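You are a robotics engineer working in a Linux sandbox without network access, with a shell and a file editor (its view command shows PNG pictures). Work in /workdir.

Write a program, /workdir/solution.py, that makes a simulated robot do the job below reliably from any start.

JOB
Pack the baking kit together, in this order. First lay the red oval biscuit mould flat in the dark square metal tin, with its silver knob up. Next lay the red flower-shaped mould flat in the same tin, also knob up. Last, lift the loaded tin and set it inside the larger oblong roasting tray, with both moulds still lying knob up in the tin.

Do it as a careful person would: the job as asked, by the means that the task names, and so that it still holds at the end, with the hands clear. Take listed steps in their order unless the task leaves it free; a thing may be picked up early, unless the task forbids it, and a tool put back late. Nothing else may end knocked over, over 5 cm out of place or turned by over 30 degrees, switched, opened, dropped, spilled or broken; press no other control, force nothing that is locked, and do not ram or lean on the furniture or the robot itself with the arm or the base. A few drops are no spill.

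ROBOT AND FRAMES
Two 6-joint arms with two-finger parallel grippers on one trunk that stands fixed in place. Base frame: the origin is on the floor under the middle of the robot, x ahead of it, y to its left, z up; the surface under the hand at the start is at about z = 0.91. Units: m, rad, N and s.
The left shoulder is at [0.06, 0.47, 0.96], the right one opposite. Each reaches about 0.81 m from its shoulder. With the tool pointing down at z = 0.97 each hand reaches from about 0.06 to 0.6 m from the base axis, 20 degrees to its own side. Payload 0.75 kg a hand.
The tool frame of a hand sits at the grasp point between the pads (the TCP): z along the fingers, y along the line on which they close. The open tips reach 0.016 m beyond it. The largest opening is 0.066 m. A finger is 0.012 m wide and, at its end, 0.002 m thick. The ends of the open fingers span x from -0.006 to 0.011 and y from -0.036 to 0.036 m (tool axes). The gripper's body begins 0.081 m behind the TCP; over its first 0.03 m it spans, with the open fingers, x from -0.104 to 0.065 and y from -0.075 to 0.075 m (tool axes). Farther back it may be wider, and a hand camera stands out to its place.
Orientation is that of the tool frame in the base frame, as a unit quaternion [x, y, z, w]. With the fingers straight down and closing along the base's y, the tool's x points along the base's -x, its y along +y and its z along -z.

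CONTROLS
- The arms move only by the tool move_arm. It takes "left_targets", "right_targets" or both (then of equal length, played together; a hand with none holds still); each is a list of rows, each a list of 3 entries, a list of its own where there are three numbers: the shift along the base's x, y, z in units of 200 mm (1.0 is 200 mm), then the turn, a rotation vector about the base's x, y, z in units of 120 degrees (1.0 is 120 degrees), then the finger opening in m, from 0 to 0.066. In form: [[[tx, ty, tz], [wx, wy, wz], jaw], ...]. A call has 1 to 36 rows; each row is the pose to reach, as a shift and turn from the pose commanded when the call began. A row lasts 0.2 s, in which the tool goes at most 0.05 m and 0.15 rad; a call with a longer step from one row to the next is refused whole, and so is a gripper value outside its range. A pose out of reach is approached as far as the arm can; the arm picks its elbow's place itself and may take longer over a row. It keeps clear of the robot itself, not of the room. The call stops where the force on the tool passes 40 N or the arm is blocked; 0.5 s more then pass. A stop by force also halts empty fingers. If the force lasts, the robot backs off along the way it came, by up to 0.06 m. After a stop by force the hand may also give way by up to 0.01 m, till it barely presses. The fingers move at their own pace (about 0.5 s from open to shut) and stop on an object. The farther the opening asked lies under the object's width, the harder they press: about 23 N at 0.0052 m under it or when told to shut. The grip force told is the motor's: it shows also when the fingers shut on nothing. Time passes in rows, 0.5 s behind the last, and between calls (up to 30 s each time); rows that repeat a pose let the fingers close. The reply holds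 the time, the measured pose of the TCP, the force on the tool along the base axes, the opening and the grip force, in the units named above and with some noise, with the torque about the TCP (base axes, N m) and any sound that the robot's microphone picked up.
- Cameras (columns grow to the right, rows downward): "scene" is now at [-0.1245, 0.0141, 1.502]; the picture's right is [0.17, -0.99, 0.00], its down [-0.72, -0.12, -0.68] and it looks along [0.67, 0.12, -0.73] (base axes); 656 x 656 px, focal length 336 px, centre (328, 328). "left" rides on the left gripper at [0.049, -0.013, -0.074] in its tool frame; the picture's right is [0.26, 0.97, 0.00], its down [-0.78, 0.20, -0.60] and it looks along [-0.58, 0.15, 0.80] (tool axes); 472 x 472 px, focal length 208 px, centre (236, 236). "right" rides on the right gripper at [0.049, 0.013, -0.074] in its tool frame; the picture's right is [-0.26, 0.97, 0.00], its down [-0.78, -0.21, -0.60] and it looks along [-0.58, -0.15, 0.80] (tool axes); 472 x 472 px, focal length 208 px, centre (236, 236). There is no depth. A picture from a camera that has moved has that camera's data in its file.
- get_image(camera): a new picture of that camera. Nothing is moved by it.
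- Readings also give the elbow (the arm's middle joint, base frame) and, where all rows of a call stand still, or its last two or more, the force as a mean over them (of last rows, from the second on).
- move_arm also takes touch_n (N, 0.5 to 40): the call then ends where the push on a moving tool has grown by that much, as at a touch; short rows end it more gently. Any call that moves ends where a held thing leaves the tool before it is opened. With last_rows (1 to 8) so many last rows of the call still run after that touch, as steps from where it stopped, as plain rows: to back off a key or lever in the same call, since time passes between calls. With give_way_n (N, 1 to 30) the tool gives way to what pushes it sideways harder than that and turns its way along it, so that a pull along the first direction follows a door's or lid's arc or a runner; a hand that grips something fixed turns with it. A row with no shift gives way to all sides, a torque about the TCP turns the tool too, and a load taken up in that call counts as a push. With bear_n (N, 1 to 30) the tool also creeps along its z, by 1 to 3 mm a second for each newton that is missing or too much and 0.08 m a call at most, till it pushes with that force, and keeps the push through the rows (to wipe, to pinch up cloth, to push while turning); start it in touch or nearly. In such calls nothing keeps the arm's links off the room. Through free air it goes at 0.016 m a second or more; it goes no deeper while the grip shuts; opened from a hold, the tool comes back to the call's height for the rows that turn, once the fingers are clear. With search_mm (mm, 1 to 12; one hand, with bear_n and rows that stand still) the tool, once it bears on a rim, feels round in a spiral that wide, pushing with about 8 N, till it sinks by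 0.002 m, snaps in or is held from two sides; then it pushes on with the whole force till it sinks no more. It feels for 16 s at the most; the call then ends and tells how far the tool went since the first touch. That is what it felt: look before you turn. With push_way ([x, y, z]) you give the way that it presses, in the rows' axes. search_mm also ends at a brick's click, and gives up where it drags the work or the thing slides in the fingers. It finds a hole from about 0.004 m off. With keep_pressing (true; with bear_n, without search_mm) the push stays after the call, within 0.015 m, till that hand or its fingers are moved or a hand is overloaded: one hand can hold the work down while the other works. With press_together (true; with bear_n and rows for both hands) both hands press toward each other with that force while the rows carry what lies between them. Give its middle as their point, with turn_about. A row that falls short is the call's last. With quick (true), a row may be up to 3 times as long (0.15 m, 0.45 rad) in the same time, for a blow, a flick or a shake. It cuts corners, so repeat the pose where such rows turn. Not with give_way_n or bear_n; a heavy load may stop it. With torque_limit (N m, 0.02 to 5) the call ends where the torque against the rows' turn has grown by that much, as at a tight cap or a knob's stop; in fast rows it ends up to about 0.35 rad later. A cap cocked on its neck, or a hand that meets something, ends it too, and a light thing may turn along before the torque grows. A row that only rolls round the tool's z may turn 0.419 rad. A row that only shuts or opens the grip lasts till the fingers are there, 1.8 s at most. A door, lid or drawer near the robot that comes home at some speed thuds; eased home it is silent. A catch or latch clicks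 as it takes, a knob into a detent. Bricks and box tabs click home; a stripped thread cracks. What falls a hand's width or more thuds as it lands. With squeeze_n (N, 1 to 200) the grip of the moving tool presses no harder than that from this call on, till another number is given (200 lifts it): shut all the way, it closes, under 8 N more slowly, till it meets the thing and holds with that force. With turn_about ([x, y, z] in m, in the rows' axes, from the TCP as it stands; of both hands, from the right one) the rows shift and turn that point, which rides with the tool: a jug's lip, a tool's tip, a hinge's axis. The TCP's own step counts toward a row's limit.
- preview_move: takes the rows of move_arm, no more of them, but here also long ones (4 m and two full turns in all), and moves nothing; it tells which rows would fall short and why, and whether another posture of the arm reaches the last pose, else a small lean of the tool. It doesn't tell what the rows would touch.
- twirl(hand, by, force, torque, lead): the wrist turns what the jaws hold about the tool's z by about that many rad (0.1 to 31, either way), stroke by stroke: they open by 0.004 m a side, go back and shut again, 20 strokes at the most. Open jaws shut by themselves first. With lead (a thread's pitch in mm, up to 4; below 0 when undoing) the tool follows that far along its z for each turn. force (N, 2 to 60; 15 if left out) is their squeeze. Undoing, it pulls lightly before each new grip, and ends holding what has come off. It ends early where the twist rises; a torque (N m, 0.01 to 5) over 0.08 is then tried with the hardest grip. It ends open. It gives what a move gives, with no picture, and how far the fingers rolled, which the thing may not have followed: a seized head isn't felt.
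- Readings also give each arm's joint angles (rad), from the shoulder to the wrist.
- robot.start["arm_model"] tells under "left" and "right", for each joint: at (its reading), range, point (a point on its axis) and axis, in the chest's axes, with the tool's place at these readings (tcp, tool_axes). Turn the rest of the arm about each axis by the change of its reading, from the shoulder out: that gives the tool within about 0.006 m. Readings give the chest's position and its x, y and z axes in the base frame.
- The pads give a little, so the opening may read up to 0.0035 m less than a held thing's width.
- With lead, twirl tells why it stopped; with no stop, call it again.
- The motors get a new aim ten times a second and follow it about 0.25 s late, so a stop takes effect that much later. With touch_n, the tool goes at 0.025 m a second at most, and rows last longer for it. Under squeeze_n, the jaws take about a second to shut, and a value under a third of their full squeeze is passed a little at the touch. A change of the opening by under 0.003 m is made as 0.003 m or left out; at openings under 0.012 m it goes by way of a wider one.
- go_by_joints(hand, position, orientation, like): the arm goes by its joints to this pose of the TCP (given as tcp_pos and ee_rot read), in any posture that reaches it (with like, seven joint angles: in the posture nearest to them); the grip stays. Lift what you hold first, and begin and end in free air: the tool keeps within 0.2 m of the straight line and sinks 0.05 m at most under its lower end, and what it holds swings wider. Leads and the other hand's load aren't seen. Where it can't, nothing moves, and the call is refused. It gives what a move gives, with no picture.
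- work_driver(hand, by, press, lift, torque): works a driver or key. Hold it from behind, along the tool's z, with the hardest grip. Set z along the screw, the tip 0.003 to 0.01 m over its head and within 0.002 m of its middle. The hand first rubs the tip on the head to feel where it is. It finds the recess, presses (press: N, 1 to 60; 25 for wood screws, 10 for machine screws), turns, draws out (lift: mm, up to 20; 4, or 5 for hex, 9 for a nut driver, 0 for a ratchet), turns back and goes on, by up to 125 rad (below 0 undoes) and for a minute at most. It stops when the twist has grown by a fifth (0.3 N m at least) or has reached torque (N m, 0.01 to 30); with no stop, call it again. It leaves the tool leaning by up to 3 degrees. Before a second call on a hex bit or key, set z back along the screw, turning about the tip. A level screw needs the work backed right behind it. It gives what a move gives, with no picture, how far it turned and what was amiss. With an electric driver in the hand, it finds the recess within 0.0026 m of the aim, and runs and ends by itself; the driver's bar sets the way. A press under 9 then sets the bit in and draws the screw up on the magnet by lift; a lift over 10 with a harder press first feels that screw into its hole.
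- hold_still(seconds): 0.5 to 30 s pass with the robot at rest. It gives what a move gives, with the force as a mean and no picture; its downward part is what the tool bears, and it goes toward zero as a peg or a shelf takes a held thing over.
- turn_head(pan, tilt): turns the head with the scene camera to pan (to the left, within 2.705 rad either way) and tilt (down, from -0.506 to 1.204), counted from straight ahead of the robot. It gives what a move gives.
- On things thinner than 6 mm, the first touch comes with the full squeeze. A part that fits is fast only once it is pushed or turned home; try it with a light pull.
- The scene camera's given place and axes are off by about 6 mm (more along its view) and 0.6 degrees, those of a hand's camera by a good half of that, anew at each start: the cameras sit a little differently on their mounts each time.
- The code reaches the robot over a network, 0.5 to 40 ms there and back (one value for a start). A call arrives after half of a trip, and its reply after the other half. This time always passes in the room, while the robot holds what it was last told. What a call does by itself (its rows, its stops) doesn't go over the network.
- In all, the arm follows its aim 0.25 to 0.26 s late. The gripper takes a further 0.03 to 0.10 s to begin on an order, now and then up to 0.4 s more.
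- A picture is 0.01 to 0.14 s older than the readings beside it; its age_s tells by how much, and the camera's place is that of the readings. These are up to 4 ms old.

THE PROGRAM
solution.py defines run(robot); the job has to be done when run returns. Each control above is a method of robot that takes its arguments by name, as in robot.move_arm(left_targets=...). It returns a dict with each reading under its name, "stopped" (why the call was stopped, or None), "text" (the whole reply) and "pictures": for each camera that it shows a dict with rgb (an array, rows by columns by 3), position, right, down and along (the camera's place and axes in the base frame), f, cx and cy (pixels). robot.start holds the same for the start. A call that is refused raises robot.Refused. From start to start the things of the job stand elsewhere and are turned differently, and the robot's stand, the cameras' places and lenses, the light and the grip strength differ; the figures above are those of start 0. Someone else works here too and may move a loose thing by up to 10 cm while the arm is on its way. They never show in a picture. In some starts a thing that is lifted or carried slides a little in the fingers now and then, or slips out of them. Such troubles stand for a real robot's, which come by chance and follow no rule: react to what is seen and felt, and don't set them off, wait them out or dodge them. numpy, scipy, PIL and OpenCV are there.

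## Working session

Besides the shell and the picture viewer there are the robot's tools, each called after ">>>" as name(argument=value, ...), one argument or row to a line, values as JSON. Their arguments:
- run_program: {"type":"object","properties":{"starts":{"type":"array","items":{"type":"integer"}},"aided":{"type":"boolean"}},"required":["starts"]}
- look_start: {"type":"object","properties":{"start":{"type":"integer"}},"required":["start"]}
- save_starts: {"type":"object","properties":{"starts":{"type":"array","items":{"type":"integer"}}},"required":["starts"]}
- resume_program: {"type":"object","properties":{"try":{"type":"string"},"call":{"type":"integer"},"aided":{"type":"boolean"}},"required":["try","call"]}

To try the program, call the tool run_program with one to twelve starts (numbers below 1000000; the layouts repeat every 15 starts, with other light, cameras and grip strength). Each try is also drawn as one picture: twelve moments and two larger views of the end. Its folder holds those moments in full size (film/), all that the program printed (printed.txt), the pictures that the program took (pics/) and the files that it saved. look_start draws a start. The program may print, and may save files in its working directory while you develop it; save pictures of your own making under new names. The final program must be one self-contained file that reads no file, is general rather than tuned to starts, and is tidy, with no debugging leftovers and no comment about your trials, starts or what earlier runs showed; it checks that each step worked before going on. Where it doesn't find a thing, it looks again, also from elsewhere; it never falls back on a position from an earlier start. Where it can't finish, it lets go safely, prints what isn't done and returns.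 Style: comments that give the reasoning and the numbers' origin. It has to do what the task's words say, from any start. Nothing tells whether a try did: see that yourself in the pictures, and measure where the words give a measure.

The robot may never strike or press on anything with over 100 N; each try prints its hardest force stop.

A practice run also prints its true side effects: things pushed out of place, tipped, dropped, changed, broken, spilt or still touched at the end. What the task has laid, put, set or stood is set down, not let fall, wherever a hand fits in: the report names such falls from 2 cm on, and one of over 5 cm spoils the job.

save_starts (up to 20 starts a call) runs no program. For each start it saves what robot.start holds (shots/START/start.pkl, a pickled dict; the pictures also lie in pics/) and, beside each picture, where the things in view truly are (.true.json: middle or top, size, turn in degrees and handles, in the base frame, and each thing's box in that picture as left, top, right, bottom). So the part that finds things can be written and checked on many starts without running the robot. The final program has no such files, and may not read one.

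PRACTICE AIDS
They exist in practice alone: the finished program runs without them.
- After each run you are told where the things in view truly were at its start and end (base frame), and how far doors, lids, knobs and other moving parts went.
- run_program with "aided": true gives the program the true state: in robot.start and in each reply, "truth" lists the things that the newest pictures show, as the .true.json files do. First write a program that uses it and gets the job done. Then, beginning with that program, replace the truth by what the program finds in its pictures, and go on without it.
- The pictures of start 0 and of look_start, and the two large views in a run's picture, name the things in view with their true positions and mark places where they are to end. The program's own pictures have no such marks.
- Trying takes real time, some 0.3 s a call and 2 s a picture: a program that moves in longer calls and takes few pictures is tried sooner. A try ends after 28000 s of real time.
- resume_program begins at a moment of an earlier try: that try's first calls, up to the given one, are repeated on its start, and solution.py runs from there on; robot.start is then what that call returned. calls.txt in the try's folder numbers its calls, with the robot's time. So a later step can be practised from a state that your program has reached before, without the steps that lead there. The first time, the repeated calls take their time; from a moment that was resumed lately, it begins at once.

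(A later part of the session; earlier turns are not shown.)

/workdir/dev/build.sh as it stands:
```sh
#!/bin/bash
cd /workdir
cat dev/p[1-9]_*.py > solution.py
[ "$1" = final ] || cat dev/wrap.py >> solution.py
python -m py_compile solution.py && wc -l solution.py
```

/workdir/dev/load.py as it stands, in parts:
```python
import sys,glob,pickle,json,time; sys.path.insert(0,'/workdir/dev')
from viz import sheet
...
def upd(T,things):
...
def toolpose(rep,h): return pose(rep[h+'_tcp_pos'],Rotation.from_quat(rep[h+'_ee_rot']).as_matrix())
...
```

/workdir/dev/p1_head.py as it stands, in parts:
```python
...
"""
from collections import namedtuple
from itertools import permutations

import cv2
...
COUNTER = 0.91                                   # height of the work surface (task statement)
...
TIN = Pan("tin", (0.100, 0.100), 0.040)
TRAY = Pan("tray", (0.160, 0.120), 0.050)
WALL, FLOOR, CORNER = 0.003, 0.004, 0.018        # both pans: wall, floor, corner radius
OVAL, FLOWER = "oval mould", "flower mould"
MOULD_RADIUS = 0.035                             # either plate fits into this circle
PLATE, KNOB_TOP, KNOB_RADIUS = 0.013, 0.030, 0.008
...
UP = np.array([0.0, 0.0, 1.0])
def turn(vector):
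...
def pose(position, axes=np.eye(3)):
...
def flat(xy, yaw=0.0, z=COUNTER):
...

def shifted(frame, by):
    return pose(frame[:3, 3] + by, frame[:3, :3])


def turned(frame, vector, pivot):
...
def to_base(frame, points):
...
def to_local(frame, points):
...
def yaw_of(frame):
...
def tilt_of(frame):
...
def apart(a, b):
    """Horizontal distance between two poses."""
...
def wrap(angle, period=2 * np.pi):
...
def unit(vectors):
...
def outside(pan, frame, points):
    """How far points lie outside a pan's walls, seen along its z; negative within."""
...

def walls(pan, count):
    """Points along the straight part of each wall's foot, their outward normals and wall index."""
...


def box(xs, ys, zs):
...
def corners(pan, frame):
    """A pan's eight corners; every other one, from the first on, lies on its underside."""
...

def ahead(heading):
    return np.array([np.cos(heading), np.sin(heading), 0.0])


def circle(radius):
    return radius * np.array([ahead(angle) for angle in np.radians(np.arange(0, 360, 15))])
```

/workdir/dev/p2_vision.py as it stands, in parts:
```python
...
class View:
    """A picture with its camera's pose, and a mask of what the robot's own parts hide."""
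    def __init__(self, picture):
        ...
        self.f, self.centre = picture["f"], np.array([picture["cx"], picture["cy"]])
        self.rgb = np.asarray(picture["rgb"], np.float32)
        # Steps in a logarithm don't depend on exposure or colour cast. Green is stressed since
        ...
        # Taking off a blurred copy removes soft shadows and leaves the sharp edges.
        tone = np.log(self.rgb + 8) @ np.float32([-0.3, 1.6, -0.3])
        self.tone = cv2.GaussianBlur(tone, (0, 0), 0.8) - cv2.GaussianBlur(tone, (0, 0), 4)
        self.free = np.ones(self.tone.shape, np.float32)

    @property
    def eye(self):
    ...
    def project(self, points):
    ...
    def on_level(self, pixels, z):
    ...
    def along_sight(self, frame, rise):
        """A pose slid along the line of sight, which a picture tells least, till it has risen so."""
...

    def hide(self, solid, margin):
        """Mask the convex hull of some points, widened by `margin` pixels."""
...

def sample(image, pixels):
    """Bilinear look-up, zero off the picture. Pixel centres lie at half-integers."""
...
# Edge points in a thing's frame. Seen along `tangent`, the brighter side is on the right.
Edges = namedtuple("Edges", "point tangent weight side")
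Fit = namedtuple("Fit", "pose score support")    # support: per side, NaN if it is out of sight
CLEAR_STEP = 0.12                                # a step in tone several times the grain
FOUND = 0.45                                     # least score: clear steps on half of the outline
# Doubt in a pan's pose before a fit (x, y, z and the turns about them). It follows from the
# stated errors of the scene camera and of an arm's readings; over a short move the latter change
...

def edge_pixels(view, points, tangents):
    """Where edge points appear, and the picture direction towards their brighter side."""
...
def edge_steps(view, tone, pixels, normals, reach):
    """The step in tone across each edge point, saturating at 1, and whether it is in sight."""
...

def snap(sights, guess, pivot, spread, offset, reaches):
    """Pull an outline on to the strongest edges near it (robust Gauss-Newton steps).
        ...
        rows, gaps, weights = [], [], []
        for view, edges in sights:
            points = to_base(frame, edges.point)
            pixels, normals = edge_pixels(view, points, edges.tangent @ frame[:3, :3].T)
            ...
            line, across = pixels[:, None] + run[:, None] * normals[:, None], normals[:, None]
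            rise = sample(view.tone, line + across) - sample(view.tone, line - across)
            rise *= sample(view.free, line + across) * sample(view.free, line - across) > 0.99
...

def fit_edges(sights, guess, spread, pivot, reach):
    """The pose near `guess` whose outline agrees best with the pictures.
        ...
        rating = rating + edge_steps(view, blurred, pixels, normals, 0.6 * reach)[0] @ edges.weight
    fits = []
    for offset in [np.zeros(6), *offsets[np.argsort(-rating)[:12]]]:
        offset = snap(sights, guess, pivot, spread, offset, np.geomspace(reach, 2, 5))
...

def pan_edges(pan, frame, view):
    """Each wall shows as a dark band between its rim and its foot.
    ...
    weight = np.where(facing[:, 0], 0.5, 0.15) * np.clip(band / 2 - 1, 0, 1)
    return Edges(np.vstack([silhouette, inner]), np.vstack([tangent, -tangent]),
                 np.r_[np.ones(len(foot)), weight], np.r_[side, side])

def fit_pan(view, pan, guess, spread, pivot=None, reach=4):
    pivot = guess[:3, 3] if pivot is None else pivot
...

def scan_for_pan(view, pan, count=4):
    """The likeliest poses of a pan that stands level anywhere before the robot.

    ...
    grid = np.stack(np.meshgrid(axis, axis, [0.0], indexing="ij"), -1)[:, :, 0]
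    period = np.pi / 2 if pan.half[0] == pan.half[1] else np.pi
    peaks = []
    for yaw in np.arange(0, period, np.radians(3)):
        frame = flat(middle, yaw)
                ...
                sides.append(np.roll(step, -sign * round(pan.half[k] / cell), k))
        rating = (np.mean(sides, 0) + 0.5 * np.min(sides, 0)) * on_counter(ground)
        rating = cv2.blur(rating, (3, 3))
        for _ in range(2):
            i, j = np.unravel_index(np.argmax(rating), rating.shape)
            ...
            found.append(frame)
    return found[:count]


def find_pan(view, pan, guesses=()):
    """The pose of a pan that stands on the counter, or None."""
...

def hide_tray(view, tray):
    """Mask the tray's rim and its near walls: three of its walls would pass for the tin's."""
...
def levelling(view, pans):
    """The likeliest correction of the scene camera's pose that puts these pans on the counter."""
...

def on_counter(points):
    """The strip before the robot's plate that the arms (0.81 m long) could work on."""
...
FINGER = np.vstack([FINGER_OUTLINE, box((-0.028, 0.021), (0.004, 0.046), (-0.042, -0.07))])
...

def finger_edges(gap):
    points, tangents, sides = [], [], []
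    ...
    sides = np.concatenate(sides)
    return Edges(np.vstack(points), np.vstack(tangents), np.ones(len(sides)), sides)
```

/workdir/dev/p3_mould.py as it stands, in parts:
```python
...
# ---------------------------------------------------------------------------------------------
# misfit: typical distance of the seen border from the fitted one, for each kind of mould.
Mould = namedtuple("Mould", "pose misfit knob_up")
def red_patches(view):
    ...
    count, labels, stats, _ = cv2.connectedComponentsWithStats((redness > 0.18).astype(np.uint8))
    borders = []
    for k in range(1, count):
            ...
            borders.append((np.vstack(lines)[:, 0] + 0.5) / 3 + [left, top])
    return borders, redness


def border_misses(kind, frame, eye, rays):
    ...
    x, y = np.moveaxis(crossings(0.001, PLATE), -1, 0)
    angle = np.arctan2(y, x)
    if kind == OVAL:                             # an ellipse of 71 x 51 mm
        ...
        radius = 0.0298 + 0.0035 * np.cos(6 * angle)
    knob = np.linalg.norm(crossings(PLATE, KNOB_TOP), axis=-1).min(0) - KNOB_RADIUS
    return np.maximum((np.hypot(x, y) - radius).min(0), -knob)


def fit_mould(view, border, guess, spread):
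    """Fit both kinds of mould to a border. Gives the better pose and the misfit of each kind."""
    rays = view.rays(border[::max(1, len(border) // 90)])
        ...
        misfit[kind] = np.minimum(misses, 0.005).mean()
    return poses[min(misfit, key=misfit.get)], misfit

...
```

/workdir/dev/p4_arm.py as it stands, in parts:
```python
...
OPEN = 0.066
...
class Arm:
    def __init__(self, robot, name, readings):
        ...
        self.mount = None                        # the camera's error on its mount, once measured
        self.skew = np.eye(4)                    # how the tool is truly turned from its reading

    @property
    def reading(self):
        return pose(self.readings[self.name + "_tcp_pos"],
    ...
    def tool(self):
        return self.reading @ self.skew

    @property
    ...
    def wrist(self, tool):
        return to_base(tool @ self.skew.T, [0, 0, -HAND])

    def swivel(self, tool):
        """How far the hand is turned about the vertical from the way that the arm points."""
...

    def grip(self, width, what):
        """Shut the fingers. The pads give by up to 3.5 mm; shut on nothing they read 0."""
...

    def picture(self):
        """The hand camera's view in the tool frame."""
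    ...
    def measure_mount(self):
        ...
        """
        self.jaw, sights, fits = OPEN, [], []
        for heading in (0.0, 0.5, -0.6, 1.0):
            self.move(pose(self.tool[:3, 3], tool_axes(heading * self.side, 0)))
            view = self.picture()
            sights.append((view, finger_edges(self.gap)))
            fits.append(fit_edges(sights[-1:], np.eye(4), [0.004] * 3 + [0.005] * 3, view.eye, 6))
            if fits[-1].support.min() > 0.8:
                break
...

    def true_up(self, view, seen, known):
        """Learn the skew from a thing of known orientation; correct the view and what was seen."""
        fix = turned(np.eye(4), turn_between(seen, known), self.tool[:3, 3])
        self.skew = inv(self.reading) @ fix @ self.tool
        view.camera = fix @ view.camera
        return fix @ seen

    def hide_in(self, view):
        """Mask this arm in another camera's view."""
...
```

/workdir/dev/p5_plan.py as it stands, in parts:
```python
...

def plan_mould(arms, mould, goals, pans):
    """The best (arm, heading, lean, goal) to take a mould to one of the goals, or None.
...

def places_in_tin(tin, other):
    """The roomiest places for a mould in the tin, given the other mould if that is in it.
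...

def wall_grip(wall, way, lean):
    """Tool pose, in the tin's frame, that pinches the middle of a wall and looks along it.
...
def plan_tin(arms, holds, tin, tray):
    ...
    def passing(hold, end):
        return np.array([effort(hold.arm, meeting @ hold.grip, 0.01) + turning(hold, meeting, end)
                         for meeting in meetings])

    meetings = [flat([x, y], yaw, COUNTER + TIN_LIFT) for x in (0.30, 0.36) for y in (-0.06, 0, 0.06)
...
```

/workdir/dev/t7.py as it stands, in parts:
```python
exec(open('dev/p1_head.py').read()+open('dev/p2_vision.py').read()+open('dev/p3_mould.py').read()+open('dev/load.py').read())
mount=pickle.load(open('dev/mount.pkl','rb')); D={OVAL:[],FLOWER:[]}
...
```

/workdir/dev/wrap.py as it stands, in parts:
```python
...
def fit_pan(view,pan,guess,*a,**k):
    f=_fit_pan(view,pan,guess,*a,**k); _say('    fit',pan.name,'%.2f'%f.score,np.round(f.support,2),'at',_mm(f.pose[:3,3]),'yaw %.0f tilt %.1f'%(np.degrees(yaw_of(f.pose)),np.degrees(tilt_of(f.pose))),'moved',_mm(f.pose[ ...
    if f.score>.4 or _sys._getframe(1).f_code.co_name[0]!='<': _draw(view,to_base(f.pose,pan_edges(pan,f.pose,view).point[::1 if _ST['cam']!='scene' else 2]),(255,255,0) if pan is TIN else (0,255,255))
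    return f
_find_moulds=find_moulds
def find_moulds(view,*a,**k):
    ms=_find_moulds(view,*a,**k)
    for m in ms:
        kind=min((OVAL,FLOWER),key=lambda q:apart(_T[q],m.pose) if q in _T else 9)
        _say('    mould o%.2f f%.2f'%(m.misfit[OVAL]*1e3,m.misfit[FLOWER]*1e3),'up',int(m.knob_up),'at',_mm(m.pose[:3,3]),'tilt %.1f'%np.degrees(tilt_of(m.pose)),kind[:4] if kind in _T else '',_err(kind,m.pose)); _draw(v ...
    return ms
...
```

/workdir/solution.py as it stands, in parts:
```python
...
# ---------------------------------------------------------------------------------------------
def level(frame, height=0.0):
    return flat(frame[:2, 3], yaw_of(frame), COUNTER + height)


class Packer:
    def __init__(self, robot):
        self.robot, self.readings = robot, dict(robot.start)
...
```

View /tmp/a.png

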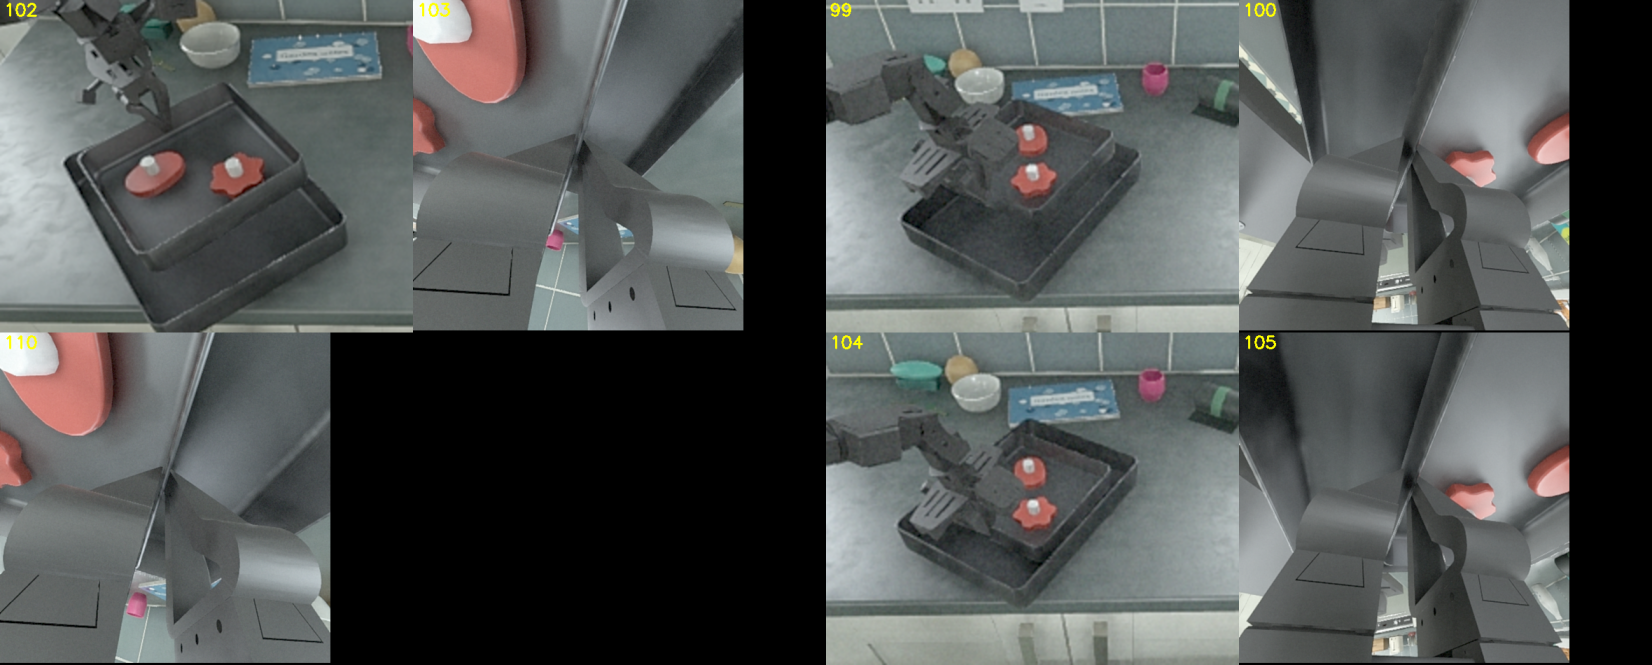

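```bash
cd /workdir
python - <<'E'
def sub(p,*pairs):
    s=open(p).read()
    for a,b in pairs:
        assert s.count(a)==1,(p,a,s.count(a))
        s=s.replace(a,b)
    open(p,'w').write(s)
def cut(p,a,b,new):
    s=open(p).read(); i=s.index(a); j=s.index(b,i+1) if b else len(s); open(p,'w').write(s[:i]+new+s[j:])
open('dev/ed.py','w').write('''def sub(p,*pairs):
    s=open(p).read()
    for a,b in pairs:
        assert s.count(a)==1,(p,a,s.count(a))
        s=s.replace(a,b)
    open(p,'w').write(s)
def cut(p,a,b,new):
    s=open(p).read(); i=s.index(a); j=s.index(b,i+1) if b else len(s); open(p,'w').write(s[:i]+new+s[j:])
''')
P1,P2,P3,P4,P5='dev/p1_head.py','dev/p2_vision.py','dev/p3_mould.py','dev/p4_arm.py','dev/p5_plan.py'
sub(P1,("from collections import namedtuple\n","from collections import namedtuple\nfrom contextlib import suppress\n"),
("def shifted(frame, by):",'''def level(frame, height=0.0):
    """The same pose, but level and at a height over the counter."""
    return flat(frame[:2, 3], yaw_of(frame), COUNTER + height)


def shifted(frame, by):'''))
cut(P1,"def ahead(",None,'''def ahead(heading):
    return np.stack([np.cos(heading), np.sin(heading), 0 * heading], -1)


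def plate_radius(kind, angle):
    """A mould's outline: an ellipse of 71 x 51 mm, or six petals of 67 mm from tip to tip."""
    if kind == OVAL:
        return 1 / np.hypot(np.cos(angle) / 0.0354, np.sin(angle) / 0.0255)
    return 0.0298 + 0.0035 * np.cos(6 * angle)


''')
sub(P2,('''        self.free = np.ones(self.tone.shape, np.float32)
''','''        self.rgb = rgb * rgb[..., 1].mean() / rgb.mean((0, 1))            # without the colour cast
        # As a ratio, a mould's red is much the same in shade (0.6) and in glare (0.3 to 0.4).
        # Its mirror image in a pan is as red, but dim: red tops green by under 35 there.
        red, green = self.rgb[..., 0], self.rgb[..., 1]
        redness = np.minimum(np.log((red + 20) / (green + 20)), (red - green) / 120)
        self.redness = cv2.GaussianBlur(redness, (0, 0), 0.5)
        self.free = np.ones(self.tone.shape, np.float32)
'''),('self.rgb = np.asarray(picture["rgb"], np.float32)','rgb = np.asarray(picture["rgb"], np.float32)'),("np.log(self.rgb + 8)","np.log(rgb + 8)"),
('Edges = namedtuple("Edges", "point tangent weight side")','Edges = namedtuple("Edges", "image point tangent weight side")'),
('''Fit = namedtuple("Fit", "pose score support")    # support: per side, NaN if it is out of sight''',
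 '''# evidence: how many points lie on a step; score: their share of those in sight; support: the
# same for each side, NaN if that is out of sight.
Fit = namedtuple("Fit", "pose evidence score support")'''),
("def snap(sights, guess,","def snap(view, outlines, guess,"),
('''        for view, edges in sights:
            points = to_base(frame, edges.point)''','''        for edges in outlines:
            points = to_base(frame, edges.point)'''),
("sample(view.tone, line + across) - sample(view.tone, line - across)","sample(edges.image, line + across) - sample(edges.image, line - across)"))
cut(P2,"def fit_edges(","def pan_edges(",'''def fit_edges(view, outlines, guess, spread, pivot, reach):
    """The pose near `guess` in which some outlines agree best with the picture.

    Many poses drawn from `spread` are rated coarsely (to `reach` pixels); the best are refined.
    """
    spread = np.asarray(spread, float)
    offsets = np.random.default_rng(0).normal(0, spread, (2500, 6))
    turns, rating = turn(offsets[:, 3:]).transpose(0, 2, 1), 0
    for edges in outlines:
        points = (to_base(guess, edges.point) - pivot) @ turns + pivot + offsets[:, None, :3]
        pixels, normals = edge_pixels(view, points, edges.tangent @ guess[:3, :3].T @ turns)
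        blurred = cv2.GaussianBlur(edges.image, (0, 0), reach / 3)
        rating = rating + edge_steps(view, blurred, pixels, normals, 0.6 * reach)[0] @ edges.weight
    weight = np.concatenate([edges.weight for edges in outlines])
    side = np.concatenate([edges.side for edges in outlines])
    fits = []
    for offset in [np.zeros(6), *offsets[np.argsort(-rating)[:12]]]:
        offset = snap(view, outlines, guess, pivot, spread, offset, np.geomspace(reach, 2, 5))
        frame = shifted(turned(guess, offset[3:], pivot), offset[:3])
        steps, seen = np.hstack([
            edge_steps(view, edges.image, *edge_pixels(view, to_base(frame, edges.point),
                                                       edges.tangent @ frame[:3, :3].T), 1.5)
            for edges in outlines])
        found, shown = np.bincount(side, steps * weight), np.bincount(side, seen * weight)
        fits.append(Fit(frame, found.sum() - 0.5 * np.sum((offset / spread) ** 2),
                        found.sum() / max(shown.sum(), 1), found / np.where(shown >= 4, shown, np.nan)))
    return likeliest(fits)


def likeliest(fits):
    return max(fits, key=lambda fit: fit.evidence)


''')
sub(P2,("return Edges(np.vstack([silhouette, inner])","return Edges(view.tone, np.vstack([silhouette, inner])"),
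("def finger_edges(gap):","def finger_edges(view, gap):"),("return Edges(np.vstack(points)","return Edges(view.tone, np.vstack(points)"),
("def scan_for_pan(view, pan, count=4):","def scan_for_pan(view, pan, near=None):"),("found[:count]","found[:5]"),
('''        rating = cv2.blur(rating, (3, 3))
''','''        if near is not None:
            rating *= np.linalg.norm(ground[..., :2] - near[:2, 3], axis=-1) < MOVED
        rating = cv2.blur(rating, (3, 3))
'''),
("a pan that stands level anywhere before the robot.","a pan that stands level before the robot, or `near` a pose."))
cut(P2,"def fit_pan(","def scan_for_pan(",'''def plate_edges(kind, place, frame, view):
    """The border of the red of a mould that lies at `place` in a pan."""
    angle = np.radians(np.arange(0, 360, 10))
    outline = to_base(place, plate_radius(kind, angle)[:, None] * ahead(angle))
    tangent = unit(np.roll(outline, -3, 0) - np.roll(outline, 3, 0))      # over a whole petal
    facing = ((to_local(frame, view.eye) - outline) * np.cross(tangent, UP)).sum(1, keepdims=True) > 0
    return Edges(view.redness, outline + np.where(facing, 0.001, PLATE) * UP, -tangent,
                 np.ones(len(angle)), np.full(len(angle), 4))


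def fit_pan(view, pan, guess, spread, pivot=None, reach=4, load=None):
    """Fit a pan. Dark on dark it hardly shows, but its `load` (places of moulds by kind) does."""
    outlines = [pan_edges(pan, guess, view)]
    outlines += [plate_edges(kind, place, guess, view) for kind, place in (load or {}).items()]
    return fit_edges(view, outlines, guess, spread, guess[:3, 3] if pivot is None else pivot, reach)


''')
cut(P2,"def find_pan(","def hide_tray(",'''def find_pan(view, pan):
    """The pose of a pan that stands on the counter, or None."""
    best = likeliest(fit_pan(view, pan, guess, SCENE_DOUBT) for guess in scan_for_pan(view, pan))
    return best.pose if best.score > FOUND else None


def follow_pan(view, pan, last, load=None):
    """A partly hidden pan's new pose if it has been moved by over 12 mm, else `last` itself."""
    fits = [fit_pan(view, pan, last, SCENE_DOUBT / 4, load=load)]
    if fits[0].score < 0.75:                     # one side in four is missing
        for guess in scan_for_pan(view, pan, near=last):
            yaw = yaw_of(last) + wrap(yaw_of(guess) - yaw_of(last), symmetry(pan))
            fits.append(fit_pan(view, pan, flat(guess[:2, 3], yaw), SCENE_DOUBT / 2, load=load))
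    best = likeliest(fits)
    frame = view.on_counter(best.pose)
    return frame if best.score > FOUND and apart(frame, view.on_counter(last)) > 0.012 else last


''')
sub(P2,("    period = np.pi / 2 if pan.half[0] == pan.half[1] else np.pi\n    peaks = []\n","    period, peaks = symmetry(pan), []\n"),
("    def hide(self, solid, margin):",'''    def on_counter(self, frame):
        return level(self.along_sight(frame, COUNTER - frame[2, 3]))

    def hide(self, solid, margin):'''),
("def on_counter(points):","def in_workspace(points):"),("* on_counter(ground)","* in_workspace(ground)"),
("FOUND = 0.45  ","FOUND = 0.5   "))
cut(P2,"# Doubt in a pan's","def edge_pixels(",'''MOVED = 0.14                                     # a thing may be moved by 10 cm; plus camera error
# Doubt in a pan's pose before a fit (x, y, z and the turns about them), from the stated errors
# of the scene camera and of an arm's readings.
SCENE_DOUBT = np.array([0.012, 0.012, 0.012, 0.02, 0.02, 0.04])
ARM_DOUBT = np.array([0.012, 0.012, 0.008, 0.04, 0.04, 0.05])


''')
sub(P1,("def walls(pan, count):",'''def symmetry(pan):
    """The least turn after which a pan looks the same."""
    return np.pi / 2 if pan.half[0] == pan.half[1] else np.pi


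def walls(pan, count):'''))

cut(P3,"# misfit: typical","    borders = []",'''# pose and misfit (mean distance of the seen border from the fitted one), for each kind of mould
Mould = namedtuple("Mould", "pose misfit knob_up")


def red_patches(view):
    """The borders (outer and round holes) of all plain red patches."""
    rgb, redness = view.rgb, view.redness
    count, labels, stats, _ = cv2.connectedComponentsWithStats((redness > 0.15).astype(np.uint8))
''')
sub(P3,("    return borders, redness\n","    return borders\n"))
cut(P3,"    angle = np.arctan2(y, x)","def fit_mould(",'''    knob = np.linalg.norm(crossings(PLATE, KNOB_TOP), axis=-1).min(0) - KNOB_RADIUS
    return np.maximum((np.hypot(x, y) - plate_radius(kind, np.arctan2(y, x))).min(0), -knob)


''')
sub(P3,("Gives the better pose and the misfit of each kind.","Gives the pose and the misfit of each kind."),("    return poses[min(misfit, key=misfit.get)], misfit","    return poses, misfit"))
cut(P3,"def find_moulds(",None,'''def find_moulds(view, pans, spread):
    """All red patches on the counter that have a mould's size.

    `pans` lists (pan, pose) whose walls may hide a part of them. `spread` is the doubt in a
    mould's height and its two tilts.
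    """
    inside_picture = cv2.erode(view.free, np.ones((5, 5)), borderValue=0)
    moulds = []
    for border in red_patches(view):
        ground = view.on_level(border, COUNTER + PLATE)
        middle = (ground.min(0) + ground.max(0)) / 2
        if not (in_workspace(middle) and 0.03 < np.ptp(ground, axis=0).max() < 0.13):
            continue
        own = sample(inside_picture, border) > 0.99
        for pan, frame in pans:                  # a border along a rim is the rim's, not its own
            rim = view.on_level(border, frame[2, 3] + pan.height)
            own &= np.abs(outside(pan, frame, rim)) > 0.005
        if own.mean() < 0.4:
            continue
        poses, misfit = fit_mould(view, border[own], pose(middle - PLATE * UP), spread)
        # The knob stands before the red plate and is not red itself.
        knob = view.project(to_base(poses[min(misfit, key=misfit.get)], [[0, 0, KNOB_TOP - 0.006]]))
        knob_up = sample(view.redness, knob)[0] < np.median(sample(view.redness, border))
        moulds.append(Mould(poses, misfit, knob_up))
    return moulds


''')

sub(P4,('''        self.skew = np.eye(4)                    # how the tool is truly turned from its reading
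''','''        self.skew = np.eye(4)                    # how the tool is truly turned from its reading
        self.offset = np.zeros(3)                # and shifted
        self.support = None                      # tool pose at which the held thing last stood
'''),("        return self.reading @ self.skew\n","        return shifted(self.reading @ self.skew, self.offset)\n"),
("[0, 0, -HAND])\n\n    def swivel","[0, 0, -HAND]) - self.offset\n\n    def swivel"))
cut(P4,"    def grip(self","    def picture(",'''    def grip(self, tool, width, what):
        """Come down to a pose and shut the fingers on something of a known width."""
        self.move(shifted(tool, 0.01 * UP), 0.05)           # friction may let it go 10 mm too far
        self.move_exactly(tool)
        self.support = tool
        self.set_jaw(0.0)
        if not max(width - 0.005, 0.001) < self.gap < width + 0.005:      # the pads give 3.5 mm
            raise Setback(f"the fingers missed {what}")

    def set_down(self, tool, opening):
        """Lower the held thing to where it stands, let go and rise.

        Going on for 8 mm covers the doubt in the height; the soft joints make some 8 N of it.
        """
        self.support = tool
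        self.move_exactly(shifted(tool, 0.012 * UP), within=0.004)
        self.move(shifted(tool, -0.008 * UP), 0.03)
        self.set_jaw(opening)
        self.rise()

    def let_go(self):
        """Put back whatever is still in the hand, going over any rim on the way."""
        if self.jaw == 0 and self.gap > 0.001:
            with suppress(Setback):
                if apart(self.tool, self.support) > 0.02:
                    self.rise(self.support[2, 3] + TRAY.height + 0.02)
                    self.move(self.within_reach(shifted(self.support, (TRAY.height + 0.02) * UP)), 0.08)
                self.set_down(self.support, self.gap + 0.02)
        if self.jaw == 0:
            self.set_jaw(min(self.gap + 0.025, OPEN))

    def rise(self, height=COUNTER + 0.11):
        """Go straight up; by default till the finger tips are 4 cm over the highest rim."""
        if self.tool[2, 3] < height - 0.005:
            goal = shifted(self.tool, (height - self.tool[2, 3]) * UP)
            self.move_exactly(self.within_reach(goal), 0.08, 0.006)

    def park(self):
        """Rise clear, then rest beside the shoulder, out of the scene camera's way."""
        rest = pose(self.shoulder + [0.20, 0.12 * self.side, 0.16], tool_axes(0, 0))
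        self.rise()
        self.skew, self.offset = np.eye(4), np.zeros(3)     # they hold only near their posture
        if apart(self.tool, rest) > 0.03:
            self.move(rest)

    def hover(self, point, heading):
        """Go to where the camera sees a whole pan around a point; lean if that is far away."""
        self.jaw = OPEN
        if self.mount is None:
            self.measure_mount()
        upright = pose(point - 0.04 * ahead(heading) + 0.18 * UP, tool_axes(heading, 0))
        for tilt in np.arange(0, 0.7, 0.05):
            tool = turned(upright, tilt * np.cross(ahead(self.bearing(point)), UP), point)
            if np.linalg.norm(self.wrist(tool) - self.shoulder) < REACH - 0.015:
                break
        self.move(self.within_reach(tool))

''')
sub(P4,("        self.jaw, sights, fits = OPEN, [], []\n","        fits = []\n"),
('''            sights.append((view, finger_edges(self.gap)))
            fits.append(fit_edges(sights[-1:], np.eye(4), [0.004] * 3 + [0.005] * 3, view.eye, 6))
''','''            fits.append(fit_edges(view, [finger_edges(view, self.gap)], np.eye(4),
                                  [0.004] * 3 + [0.005] * 3, view.eye, 6))
'''))
cut(P4,"    def true_up(","    def hide_in(",'''    def true_up(self, view, seen, known):
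        """Correct the readings, and the view, such that a thing is seen where it is known to be."""
        fix = known @ inv(seen)
        tool, view.camera = fix @ self.tool, fix @ view.camera
        self.offset = tool[:3, 3] - self.reading[:3, 3]
        self.skew = inv(self.reading) @ shifted(tool, -self.offset)

''')

cut(P5,"def plan_mould(","def places_in_tin(",'''def best_place(arm, lean, origin, goals, pans):
    """(cost, goal, tool pose) of the best of the goals for a mould that is held at this lean."""
    options = [(np.inf, None, None)]
    for goal in goals:
        cost, heading = best_knob_grip(arm, goal, lean, pans)
        options.append((cost + 2 * apart(origin, goal), goal, knob_grip(goal, heading, lean)))
    return min(options, key=lambda option: option[0])


def plan_mould(arms, mould, goals, pans):
    """The best (arm, heading, lean) to take a mould to one of the goals, or None.

    At a lean of 0.55 the hand hardly reaches past the mould into what stands behind it, while
    the camera still clears the rims. More lean gives more reach; at 1.05 the camera is only
    15 mm over the counter.
    """
    best, least = None, np.inf
    for arm in arms:
        for lean in (0.55, 0.4, 0.65, 0.25, 0.75, 0.85, 0.95, 1.05):
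            cost, heading = best_knob_grip(arm, mould, lean, pans)
            cost += 6 * abs(lean - 0.55)
            if cost < least:
                cost += best_place(arm, lean, mould, goals, pans)[0]
            if cost < least:
                best, least = (arm, heading, lean), cost
    return best


''')
sub(P5,("def wall_grip(",'''def places_on_counter(arms, mould, other, pans):
    """Free places between a mould and the tin that the hand nearer to the tin reaches with ease."""
    tin = dict(pans)[TIN]
    shoulder = nearer(arms, tin[:3, 3]).shoulder
    spots = box(*np.linspace(mould[:2, 3], tin[:2, 3], 12).T, [COUNTER])
    room = np.min([np.linalg.norm(spots - other[:3, 3], axis=1) - MOULD_RADIUS,
                   *(outside(pan, frame, spots) for pan, frame in pans)], 0) - MOULD_RADIUS
    within = np.linalg.norm(spots - shoulder, axis=1) < REACH + HAND * np.sin(0.65)
    return [pose(spot) for spot in spots[(room > 0.03) & within]]


def nearer(arms, point):
    return min(arms, key=lambda arm: np.linalg.norm(arm.shoulder - point))


def wall_grip('''),
('''        return np.array([effort(hold.arm, meeting @ hold.grip, 0.01) + turning(hold, meeting, end)
                         for meeting in meetings])
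''','''        """Cost of each meeting for one hand, which has to stay on its own side of the tin."""
        return np.array([effort(hold.arm, meeting @ hold.grip, 0.04) + turning(hold, meeting, end)
                         if hold.arm.side * (meeting @ hold.grip - meeting)[1, 3] > 0.03 else np.inf
                         for meeting in meetings])
'''))
E
cat > dev/p6_job.py <<'E'
# ---------------------------------------------------------------------------------------------
# Keeping track of the four things
# ---------------------------------------------------------------------------------------------
class Scene:
    """Where the things are, in the scene camera's frame; the hands are trued up to that."""

    def __init__(self, robot):
        self.robot, self.readings = robot, dict(robot.start)
        self.arms = [Arm(robot, name, self.readings) for name in ("right", "left")]
        self.mount = None                        # the scene camera's error, once measured
        self.tin = self.tray = None
        self.moulds = {}                         # poses by kind
        self.recognised = {}                     # where a hand camera last saw each kind
        self.tin_was_lifted = False

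    @property
    def pans(self):
        return [(TIN, self.tin), (TRAY, self.tray)]

    @property
    def load(self):
        """The moulds that are in the tin, with their places in it."""
        return {kind: inv(self.tin) @ mould for kind, mould in self.moulds.items()
                if outside(TIN, self.tin, mould[:3, 3]) < 0}

    def move_tin(self, tin):
        self.moulds.update({kind: tin @ place for kind, place in self.load.items()})
        self.tin = tin

    def overview(self):
        view = View(self.robot.get_image(camera="scene")["pictures"]["scene"])
        if self.mount is not None:
            view.camera = view.camera @ self.mount
        for arm in self.arms:
            arm.hide_in(view)
        return view

    def survey(self):
        """Withdraw the hands and find everything anew."""
        for arm in self.arms:
            arm.park()
        for pan, tilt in ((0.0, 0.85), (0.35, 1.0), (-0.35, 0.7)):
            self.readings.update(self.robot.turn_head(pan=pan, tilt=tilt))
            view = self.overview()
            if self.find_pans(view):
                break
        else:
            raise Setback("the tin and the tray can't both be seen")
        self.name_moulds(view)
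        if len(self.moulds) < 2:
            self.search_by_hand()
        middle = (self.moulds[OVAL][:3, 3] + self.moulds[FLOWER][:3, 3]) / 2
        if self.tin_was_lifted and outside(TRAY, self.tray, middle) < 0.17:   # may overlap the tray
            self.inspect_load(middle)

    def find_pans(self, view):
        tray = find_pan(view, TRAY)
        if tray is None:
            return False
        hide_tray(view, tray)
        tin = find_pan(view, TIN)
        if tin is None and not self.tin_was_lifted:
            return False
        if self.mount is None:
            fix = levelling(view, [(TIN, tin), (TRAY, tray)])
            self.mount = inv(view.camera) @ fix @ view.camera
            tin, tray, view.camera = fix @ tin, fix @ tray, fix @ view.camera
        self.tray = view.on_counter(tray)
        if tin is not None:
            self.tin = view.on_counter(tin)
        return True

    def name_moulds(self, view):
        """From afar the shapes differ little, so the two are named as a pair."""
        def unlike(mould, kind):
            known = kind in self.recognised and apart(self.recognised[kind], mould.pose[kind]) < 0.03
            return mould.misfit[kind] - 0.005 * known

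        pairs = permutations(find_moulds(view, self.pans, [0.005, 0.02, 0.02]), 2)
        pair = min(pairs, key=lambda two: unlike(two[0], OVAL) + unlike(two[1], FLOWER), default=())
        self.moulds = {}
        for kind, mould in zip((OVAL, FLOWER), pair):
            frame = view.on_counter(mould.pose[kind])
            self.moulds[kind] = view.along_sight(frame, FLOOR * (outside(TIN, self.tin, frame[:3, 3]) < 0))

    def search_by_hand(self):
        """A mould may lie hidden by a wall: look into both pans and behind them."""
        for frame, beyond in ((self.tin, 0), (self.tray, 0), (self.tin, 0.17), (self.tray, 0.2)):
            point = frame[:3, 3] + [beyond, 0, 0]
            arm = nearer(self.arms, point)
            arm.hover(point, arm.bearing(point))
            self.sight_moulds(arm.look())
            arm.park()
            if len(self.moulds) == 2:
                return
        raise Setback("the two moulds can't both be seen")

    def sight_moulds(self, view):
        """Take over the moulds that a hand camera shows clearly, knob up. Gives their kinds."""
        seen = {}
        for mould in find_moulds(view, self.pans, [0.02, 0.15, 0.15]):
            kind, unlikely = sorted(mould.misfit, key=mould.misfit.get)
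            # The two outlines differ by 1.5 to 2 mm on average.
            if mould.knob_up and mould.misfit[kind] < min(0.0012, 0.7 * mould.misfit[unlikely]):
                seen[kind] = mould.pose[kind]
        self.moulds.update(seen)
        self.recognised.update(seen)
        return set(seen)

    def look_down_on(self, arm, pan, point, heading):
        """True up a hand by looking at a pan, in much the posture in which it is to work."""
        known = dict(self.pans)[pan]
        for aside, higher in ((0.0, 0.0), (0.4, 0.02), (-0.4, -0.02)):
            arm.hover(np.append(point[:2], known[2, 3] + higher), heading + aside)
            view = arm.look()
            for other in self.arms:
                if other is not arm and apart(other.tool, known) < 0.15:
                    other.hide_in(view)
            fit = fit_pan(view, pan, known, ARM_DOUBT, arm.tool[:3, 3], 10)
            if fit.score > FOUND:
                arm.true_up(view, fit.pose, known)
                return view
        raise Setback(f"the {pan.name} isn't where it was")

    def inspect_load(self, middle):
        """Over the tray the tin is dark on dark and may lie askew, so a hand camera looks at it.

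        The moulds lie on its floor and give its height and tilt; its own edges give the rest.
        """
        arm = nearer(self.arms, (middle + self.tray[:3, 3]) / 2)
        heading = arm.bearing(middle)
        self.look_down_on(arm, TRAY, self.tray[:3, 3], heading)
        for aside in (0.0, 0.6, -0.6):
            arm.hover(middle + 0.04 * ahead(heading + aside), heading + aside)    # clear of the fingers
            view = arm.look()
            if len(self.sight_moulds(view)) == 2:
                break
        else:
            raise Setback("the moulds aren't both seen knob up")
        oval, flower = self.moulds[OVAL], self.moulds[FLOWER]
        # They were laid on a diagonal, to either side of the middle.
        axes = Rotation.align_vectors([unit((oval + flower)[:3, 2]), unit((oval - flower)[:3, 3])],
                                      [UP, ahead(np.pi / 4)])[0].as_matrix()
        hide_tray(view, self.tray)
        self.tin = likeliest(fit_pan(view, TIN, guess, [0.012, 0.012, 0.004, 0.02, 0.02, 0.15], reach=8)
                             for guess in (pose((oval + flower)[:3, 3] / 2, axes), self.tin)).pose
        arm.park()

    def follow_pans(self):
        """Whether someone has moved a pan since it was last seen; if so, note where to."""
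        view, tin, tray = self.overview(), self.tin, self.tray
        self.tray = follow_pan(view, TRAY, tray)
        hide_tray(view, self.tray)
        self.move_tin(follow_pan(view, TIN, tin, self.load))
        return self.tin is not tin or self.tray is not tray

    def tin_is_seated(self):
        """With one edge on the tray's rim the tin would slope by 0.23 and lie 23 mm higher."""
        return (outside(TRAY, self.tray, self.tin[:3, 3]) < 0 and tilt_of(self.tin) < 0.12
                and self.tin[2, 3] < COUNTER + FLOOR + 0.02)


# ---------------------------------------------------------------------------------------------
# Laying a mould in the tin
# ---------------------------------------------------------------------------------------------
def goals_for(scene, kind, mould):
    """Places in the tin and, as a second choice, places from which another grip gets it there."""
    other = FLOWER if kind == OVAL else OVAL
    yield places_in_tin(scene.tin, scene.moulds[other] if other in scene.load else None)
    yield places_on_counter(scene.arms, mould, scene.moulds[other], scene.pans)


def plan_pick(scene, kind, arms):
    for goals in goals_for(scene, kind, scene.moulds[kind]):
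        plan = plan_mould(arms, scene.moulds[kind], goals, scene.pans)
        if plan:
            return plan
    raise Setback(f"the {kind} is out of reach")


def pick_mould(scene, kind):
    """Take a mould by its knob. Gives the arm and the lean of its grip."""
    arm, heading, lean = plan_pick(scene, kind, scene.arms)
    scene.look_down_on(arm, TIN, scene.tin[:3, 3], arm.bearing(scene.tin[:3, 3]))
    arm.jaw = KNOB_JAW
    for height, short in ((0.07, 0.03), (0.10, 0.0)):
        tool = knob_grip(scene.moulds[kind], heading, lean)
        arm.move(arm.within_reach(shifted(tool, height * UP - short * ahead(heading))))
        if kind in scene.sight_moulds(arm.look()):
            break
    else:
        raise Setback(f"the {kind} isn't seen knob up where it was")
    mould = scene.moulds[kind]
    _, heading, lean = plan_pick(scene, kind, [arm])
    tool = knob_grip(mould, heading, lean)
    arm.move(arm.within_reach(shifted(tool, 0.06 * UP)))
    if scene.follow_pans():
        raise Setback("a pan has been moved")
    # A last look with the finger tips 12 mm over the knob.
    arm.move_exactly(shifted(tool, 0.022 * UP), within=0.006)
    if kind not in scene.sight_moulds(arm.look()) or apart(scene.moulds[kind], mould) > 0.015:
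        raise Setback(f"the {kind} has been moved")
    arm.grip(knob_grip(scene.moulds[kind], heading, lean), 2 * KNOB_RADIUS, f"the {kind}'s knob")
    return arm, lean


def lay_mould(scene, kind):
    """Bring a mould to the tin. Gives whether it got there, and not just nearer."""
    arm, lean = pick_mould(scene, kind)
    origin = scene.moulds.pop(kind)
    for _ in range(4):
        places = (best_place(arm, lean, origin, goals, scene.pans) for goals in goals_for(scene, kind, origin))
        _, goal, tool = next((place for place in places if place[0] < np.inf), (None, None, None))
        if goal is None:
            raise Setback(f"there is no place within reach for the {kind}")
        # It travels just 14 mm over the rims in its way, so that it can't fall far.
        path = np.linspace(arm.tool[:3, 3], tool[:3, 3], 30)
        over_tray = outside(TRAY, scene.tray, path).min() < MOULD_RADIUS + 0.025
        rim = max(corners(pan, frame)[:, 2].max() for pan, frame in scene.pans if pan is TIN or over_tray)
        above = shifted(tool, (rim + 0.014 - goal[2, 3]) * UP)
        arm.rise(above[2, 3])
        arm.move(arm.within_reach(above), 0.1)
        if not scene.follow_pans():
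            break
    arm.set_down(tool, KNOB_JAW)
    scene.moulds[kind] = scene.recognised[kind] = goal
    scene.sight_moulds(arm.look())
    if tilt_of(inv(goal) @ scene.moulds[kind]) > 0.14:      # on the other mould's edge it is 0.2
        raise Setback(f"the {kind} doesn't lie flat")
    return kind in scene.load


# ---------------------------------------------------------------------------------------------
# Setting the tin in the tray
# ---------------------------------------------------------------------------------------------
def grip_tin(scene, hold, may_be_moved):
    arm, tool = hold.arm, scene.tin @ hold.grip
    scene.look_down_on(arm, TIN, tool[:3, 3], heading_of(tool))
    arm.jaw = WALL_JAW
    arm.move(arm.within_reach(scene.tin @ shifted(hold.grip, 0.06 * UP)))
    # A last look with the finger tips 13 mm over the rim.
    arm.move_exactly(arm.within_reach(scene.tin @ shifted(hold.grip, 0.042 * UP)), within=0.005)
    if may_be_moved and scene.follow_pans():
        raise Setback("a pan has been moved")
    arm.grip(tool, WALL, "the tin's wall")


def carry_tin(scene, hold, goal, sag=0.03):
    """Move the held tin, then see where it and the tray are. Gives its worst corner's miss.

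    `sag` is by how much the tin may have tipped in the fingers since it was last seen.
    """
    arm, held = hold.arm, inv(hold.arm.tool) @ scene.tin
    arm.move_exactly(arm.within_reach(goal @ inv(held)), 0.08, 0.005)
    scene.move_tin(arm.tool @ held)
    view = scene.overview()
    unmasked = view.free.copy()
    view.hide(corners(TIN, scene.tin), 5)
    scene.tray = follow_pan(view, TRAY, scene.tray)
    view.free = unmasked
    hide_tray(view, scene.tray)
    fit = fit_pan(view, TIN, scene.tin, [0.005, 0.005, 0.003, sag, sag, 0.03], arm.tool[:3, 3], load=scene.load)
    if fit.score > 0.3:
        # The picture gives the line of sight; the height at the grip is better known from the arm.
        scene.move_tin(view.along_sight(fit.pose, ((scene.tin - fit.pose) @ hold.grip)[2, 3]))
    return np.abs(corners(TIN, scene.tin) - corners(TIN, goal)).max()


def hand_over(scene, giver, hold):
    taker = hold.arm
    grip_tin(scene, hold, may_be_moved=False)
    held = inv(taker.tool) @ scene.tin
    taker.support = level(scene.tin) @ inv(held)
    taker.move(shifted(taker.tool, 0.015 * UP), 0.05)       # the load makes an arm sink that far
    giver.set_jaw(WALL_JAW)
    giver.rise(giver.tool[2, 3] + 0.06)
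    giver.park()
    scene.move_tin(taker.tool @ held)
    carry_tin(scene, hold, shifted(scene.tin, 0.005 * UP), sag=0.07)


def set_tin(scene):
    holds = holds_on_tin(scene.arms, scene.tin, scene.tray, scene.moulds.values())
    hold = plan_tin(scene.arms, holds, scene.tin, scene.tray)[0].hold
    grip_tin(scene, hold, may_be_moved=True)
    scene.tin_was_lifted = True
    carry_tin(scene, hold, level(scene.tin, TIN_LIFT), sag=0.07)
    for _ in range(6):
        if tilt_of(scene.tin) > 0.05:            # that would use up half of the clearance
            carry_tin(scene, hold, level(scene.tin, TIN_LIFT))
        tray = scene.tray
        leg, *later = plan_tin(scene.arms, [(0, hold)], scene.tin, tray)
        for _ in range(4):
            miss = carry_tin(scene, hold, level(leg.goal, TIN_LIFT))
            if miss < (0.015 if later else 0.007) or scene.tray is not tray:
                break
        if scene.tray is not tray:
            continue
        if later:
            giver, hold = hold.arm, later[0].hold
            hand_over(scene, giver, hold)
            continue
        # Had an edge caught on the rim, the tin would by now slope by 0.15.
        carry_tin(scene, hold, level(leg.goal, FLOOR + 0.015), sag=0.07)
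        if tilt_of(scene.tin) < 0.09 and scene.tray is tray:
            hold.arm.set_down(level(scene.tin, FLOOR - 0.003) @ inv(scene.tin) @ hold.arm.tool, 0.02)
            return True
        carry_tin(scene, hold, level(scene.tin, TIN_LIFT), sag=0.07)
    raise Setback("the tin doesn't go into the tray")


# ---------------------------------------------------------------------------------------------
# The job
# ---------------------------------------------------------------------------------------------
def run(robot):
    scene, done = Scene(robot), set()
    steps = [OVAL, FLOWER, TIN.name]
    for _ in range(9):                           # three steps, a last look, and room for setbacks
        try:
            for arm in scene.arms:
                arm.let_go()
            scene.survey()
            # A step counts if it ran to its end and its result is still to be seen.
            done &= {*scene.load, *([TIN.name] if scene.tin_is_seated() else [])}
            step = next((step for step in steps if step not in done), None)
            if step is None:
                print("The kit is packed.")
                return
            if set_tin(scene) if step == TIN.name else lay_mould(scene, step):
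                done.add(step)
        except (Setback, robot.Refused) as setback:
            print(f"Setback: {setback}.")
    for arm in scene.arms:
        with suppress(Setback, robot.Refused):
            arm.let_go()
            arm.park()
    print("Not in place:", ", ".join(step for step in steps if step not in done) or "(unchecked)")
E
python - <<'E'
import sys; sys.path.insert(0,'/workdir/dev')
from ed import *
sub('/workdir/dev/wrap.py',("    for m in ms:\n","    for m in ms:\n        m=m._replace(pose=m.pose[min(m.misfit,key=m.misfit.get)])\n"),("if f.score>.4 or","if f.score>.6 or"))
E
dev/build.sh
cat > dev/t9.py <<'E'
# re-run mould sighting on logged hand pictures
exec(''.join(open(f).read() for f in sorted(__import__('glob').glob('dev/p[1-6]_*.py')))+open('dev/load.py').read())
import re
for run in sys.argv[1:]:
    log=pickle.load(open(run+'/log.pkl','rb')); txt=open(run+'/debug.txt').read(); T={}
    want={int(n) for n in re.findall(r'^(\d+) PIC (?:left|right) \S+\n(?:    fit.*\n)?    mould',txt,re.M)}; o=[]
    for n,(name,kw,rep) in enumerate(log):
        upd(T,rep.get('truth'))
        if 'left_tcp_pos' in rep: last=rep
        if n in want and n<125:
            c=kw['camera']; p=dict(rep['pictures'][c]); p['rgb']=cv2.imdecode(p['rgb'],1); v=View(p); tp=toolpose(last,c)
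            for s in (1,-1): v.hide(to_base(tp,finger(FINGER,last[c+'_finger_gap'],s)),8)
            for m,m2 in zip(find_moulds(v,[(TIN,T['tin'])],[.02,.15,.15]),find_moulds(v,[(TIN,T['tin'])],[.008,.05,.05])):
                k=min(m.misfit,key=m.misfit.get); o.append(f"{n}{k[0]} {m.misfit[k]*1e3:.2f}/{max(m.misfit.values())*1e3:.1f} z{(m.pose[k]-T[k])[2,3]*1e3:.0f} t{np.degrees(tilt_of(m.pose[k])):.0f} d{np.linalg.norm((m.pose[k]-m2.pose[k])[:3,3])*1e3:.0f}")
    print(run,' | '.join(o))
E
python dev/t9.py runs/006_start{0,2,3,13}
```

```text
1383 solution.py
runs/006_start0 10o 0.36/1.7 z2 t2 d0 | 13o 0.41/1.6 z2 t2 d0 | 30o 0.33/1.7 z0 t2 d0 | 30o 1.70/1.7 z17 t6 d53 | 36o 0.40/1.8 z3 t1 d0 | 38f 0.33/1.8 z1 t3 d0 | 42f 0.34/1.9 z1 t2 d0 | 54f 0.50/1.9 z0 t1 d0 | 54o 0.38/1.3 z6 t3 d2 | 121o 0.34/1.8 z7 t7 d2
runs/006_start2 10o 0.39/2.0 z1 t2 d0 | 10f 0.28/1.4 z-7 t2 d26 | 13o 0.37/1.9 z-0 t1 d0 | 31o 0.36/2.0 z1 t2 d0 | 37o 0.42/2.0 z6 t1 d1 | 39f 0.36/1.9 z-0 t1 d0 | 43f 0.37/1.8 z1 t2 d0 | 56f 0.36/1.9 z-1 t2 d0 | 56o 0.21/2.0 z4 t7 d2 | 116f 0.39/1.6 z-6 t3 d0 | 116o 0.26/1.3 z0 t9 d6
runs/006_start3 10f 0.94/1.5 z-7 t6 d0 | 10o 0.76/1.7 z3 t2 d0 | 14o 0.66/1.8 z1 t2 d0 | 30o 0.51/2.2 z1 t4 d0 | 30f 0.81/1.6 z-4 t7 d1 | 36o 0.41/1.5 z2 t5 d3 | 38o 0.17/0.2 z45 t8 d62 | 38f 1.01/1.9 z1 t3 d0 | 45f 1.19/1.9 z0 t3 d0 | 61f 0.39/1.9 z1 t3 d0 | 61o 0.44/1.5 z10 t2 d2
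runs/006_start13 12o 0.38/1.8 z-11 t5 d1 | 12f 0.99/1.8 z-30 t4 d4 | 16o 0.43/1.8 z-11 t7 d1 | 32o 0.50/1.5 z-13 t6 d1 | 42o 0.47/2.1 z4 t5 d0 | 46o 0.50/2.0 z3 t5 d0 | 59o 0.50/1.9 z3 t5 d0 | 66o 0.52/1.8 z12 t8 d5 | 68f 0.41/1.8 z3 t8 d0 | 71f 0.48/1.8 z4 t8 d0 | 83o 0.49/1.7 z12 t5 d4 | 83f 0.35/1.5 z2 t6 d1 | 85o 0.42/1.9 z15 t5 d0 | 85f 0.36/1.9 z5 t7 d0 | 89o 0.32/1.3 z16 t7 d3 | 89f 0.36/1.8 z5 t7 d0 | 102o 0.46/1.8 z11 t5 d2 | 102f 0.33/1.5 z4 t6 d0 | 104o 0.58/1.9 z15 t4 d0 | 104f 0.34/1.9 z4 t7 d0 | 108o 0.31/1.3 z15 t8 d3 | 108f 0.41/1.9 z4 t7 d0 | 121o 0.42/1.8 z14 t8 d6 | 121f 0.34/1.7 z1 t6 d0 | 123o 0.40/1.8 z16 t4 d0 | 123f 0.38/1.8 z5 t7 d0
```

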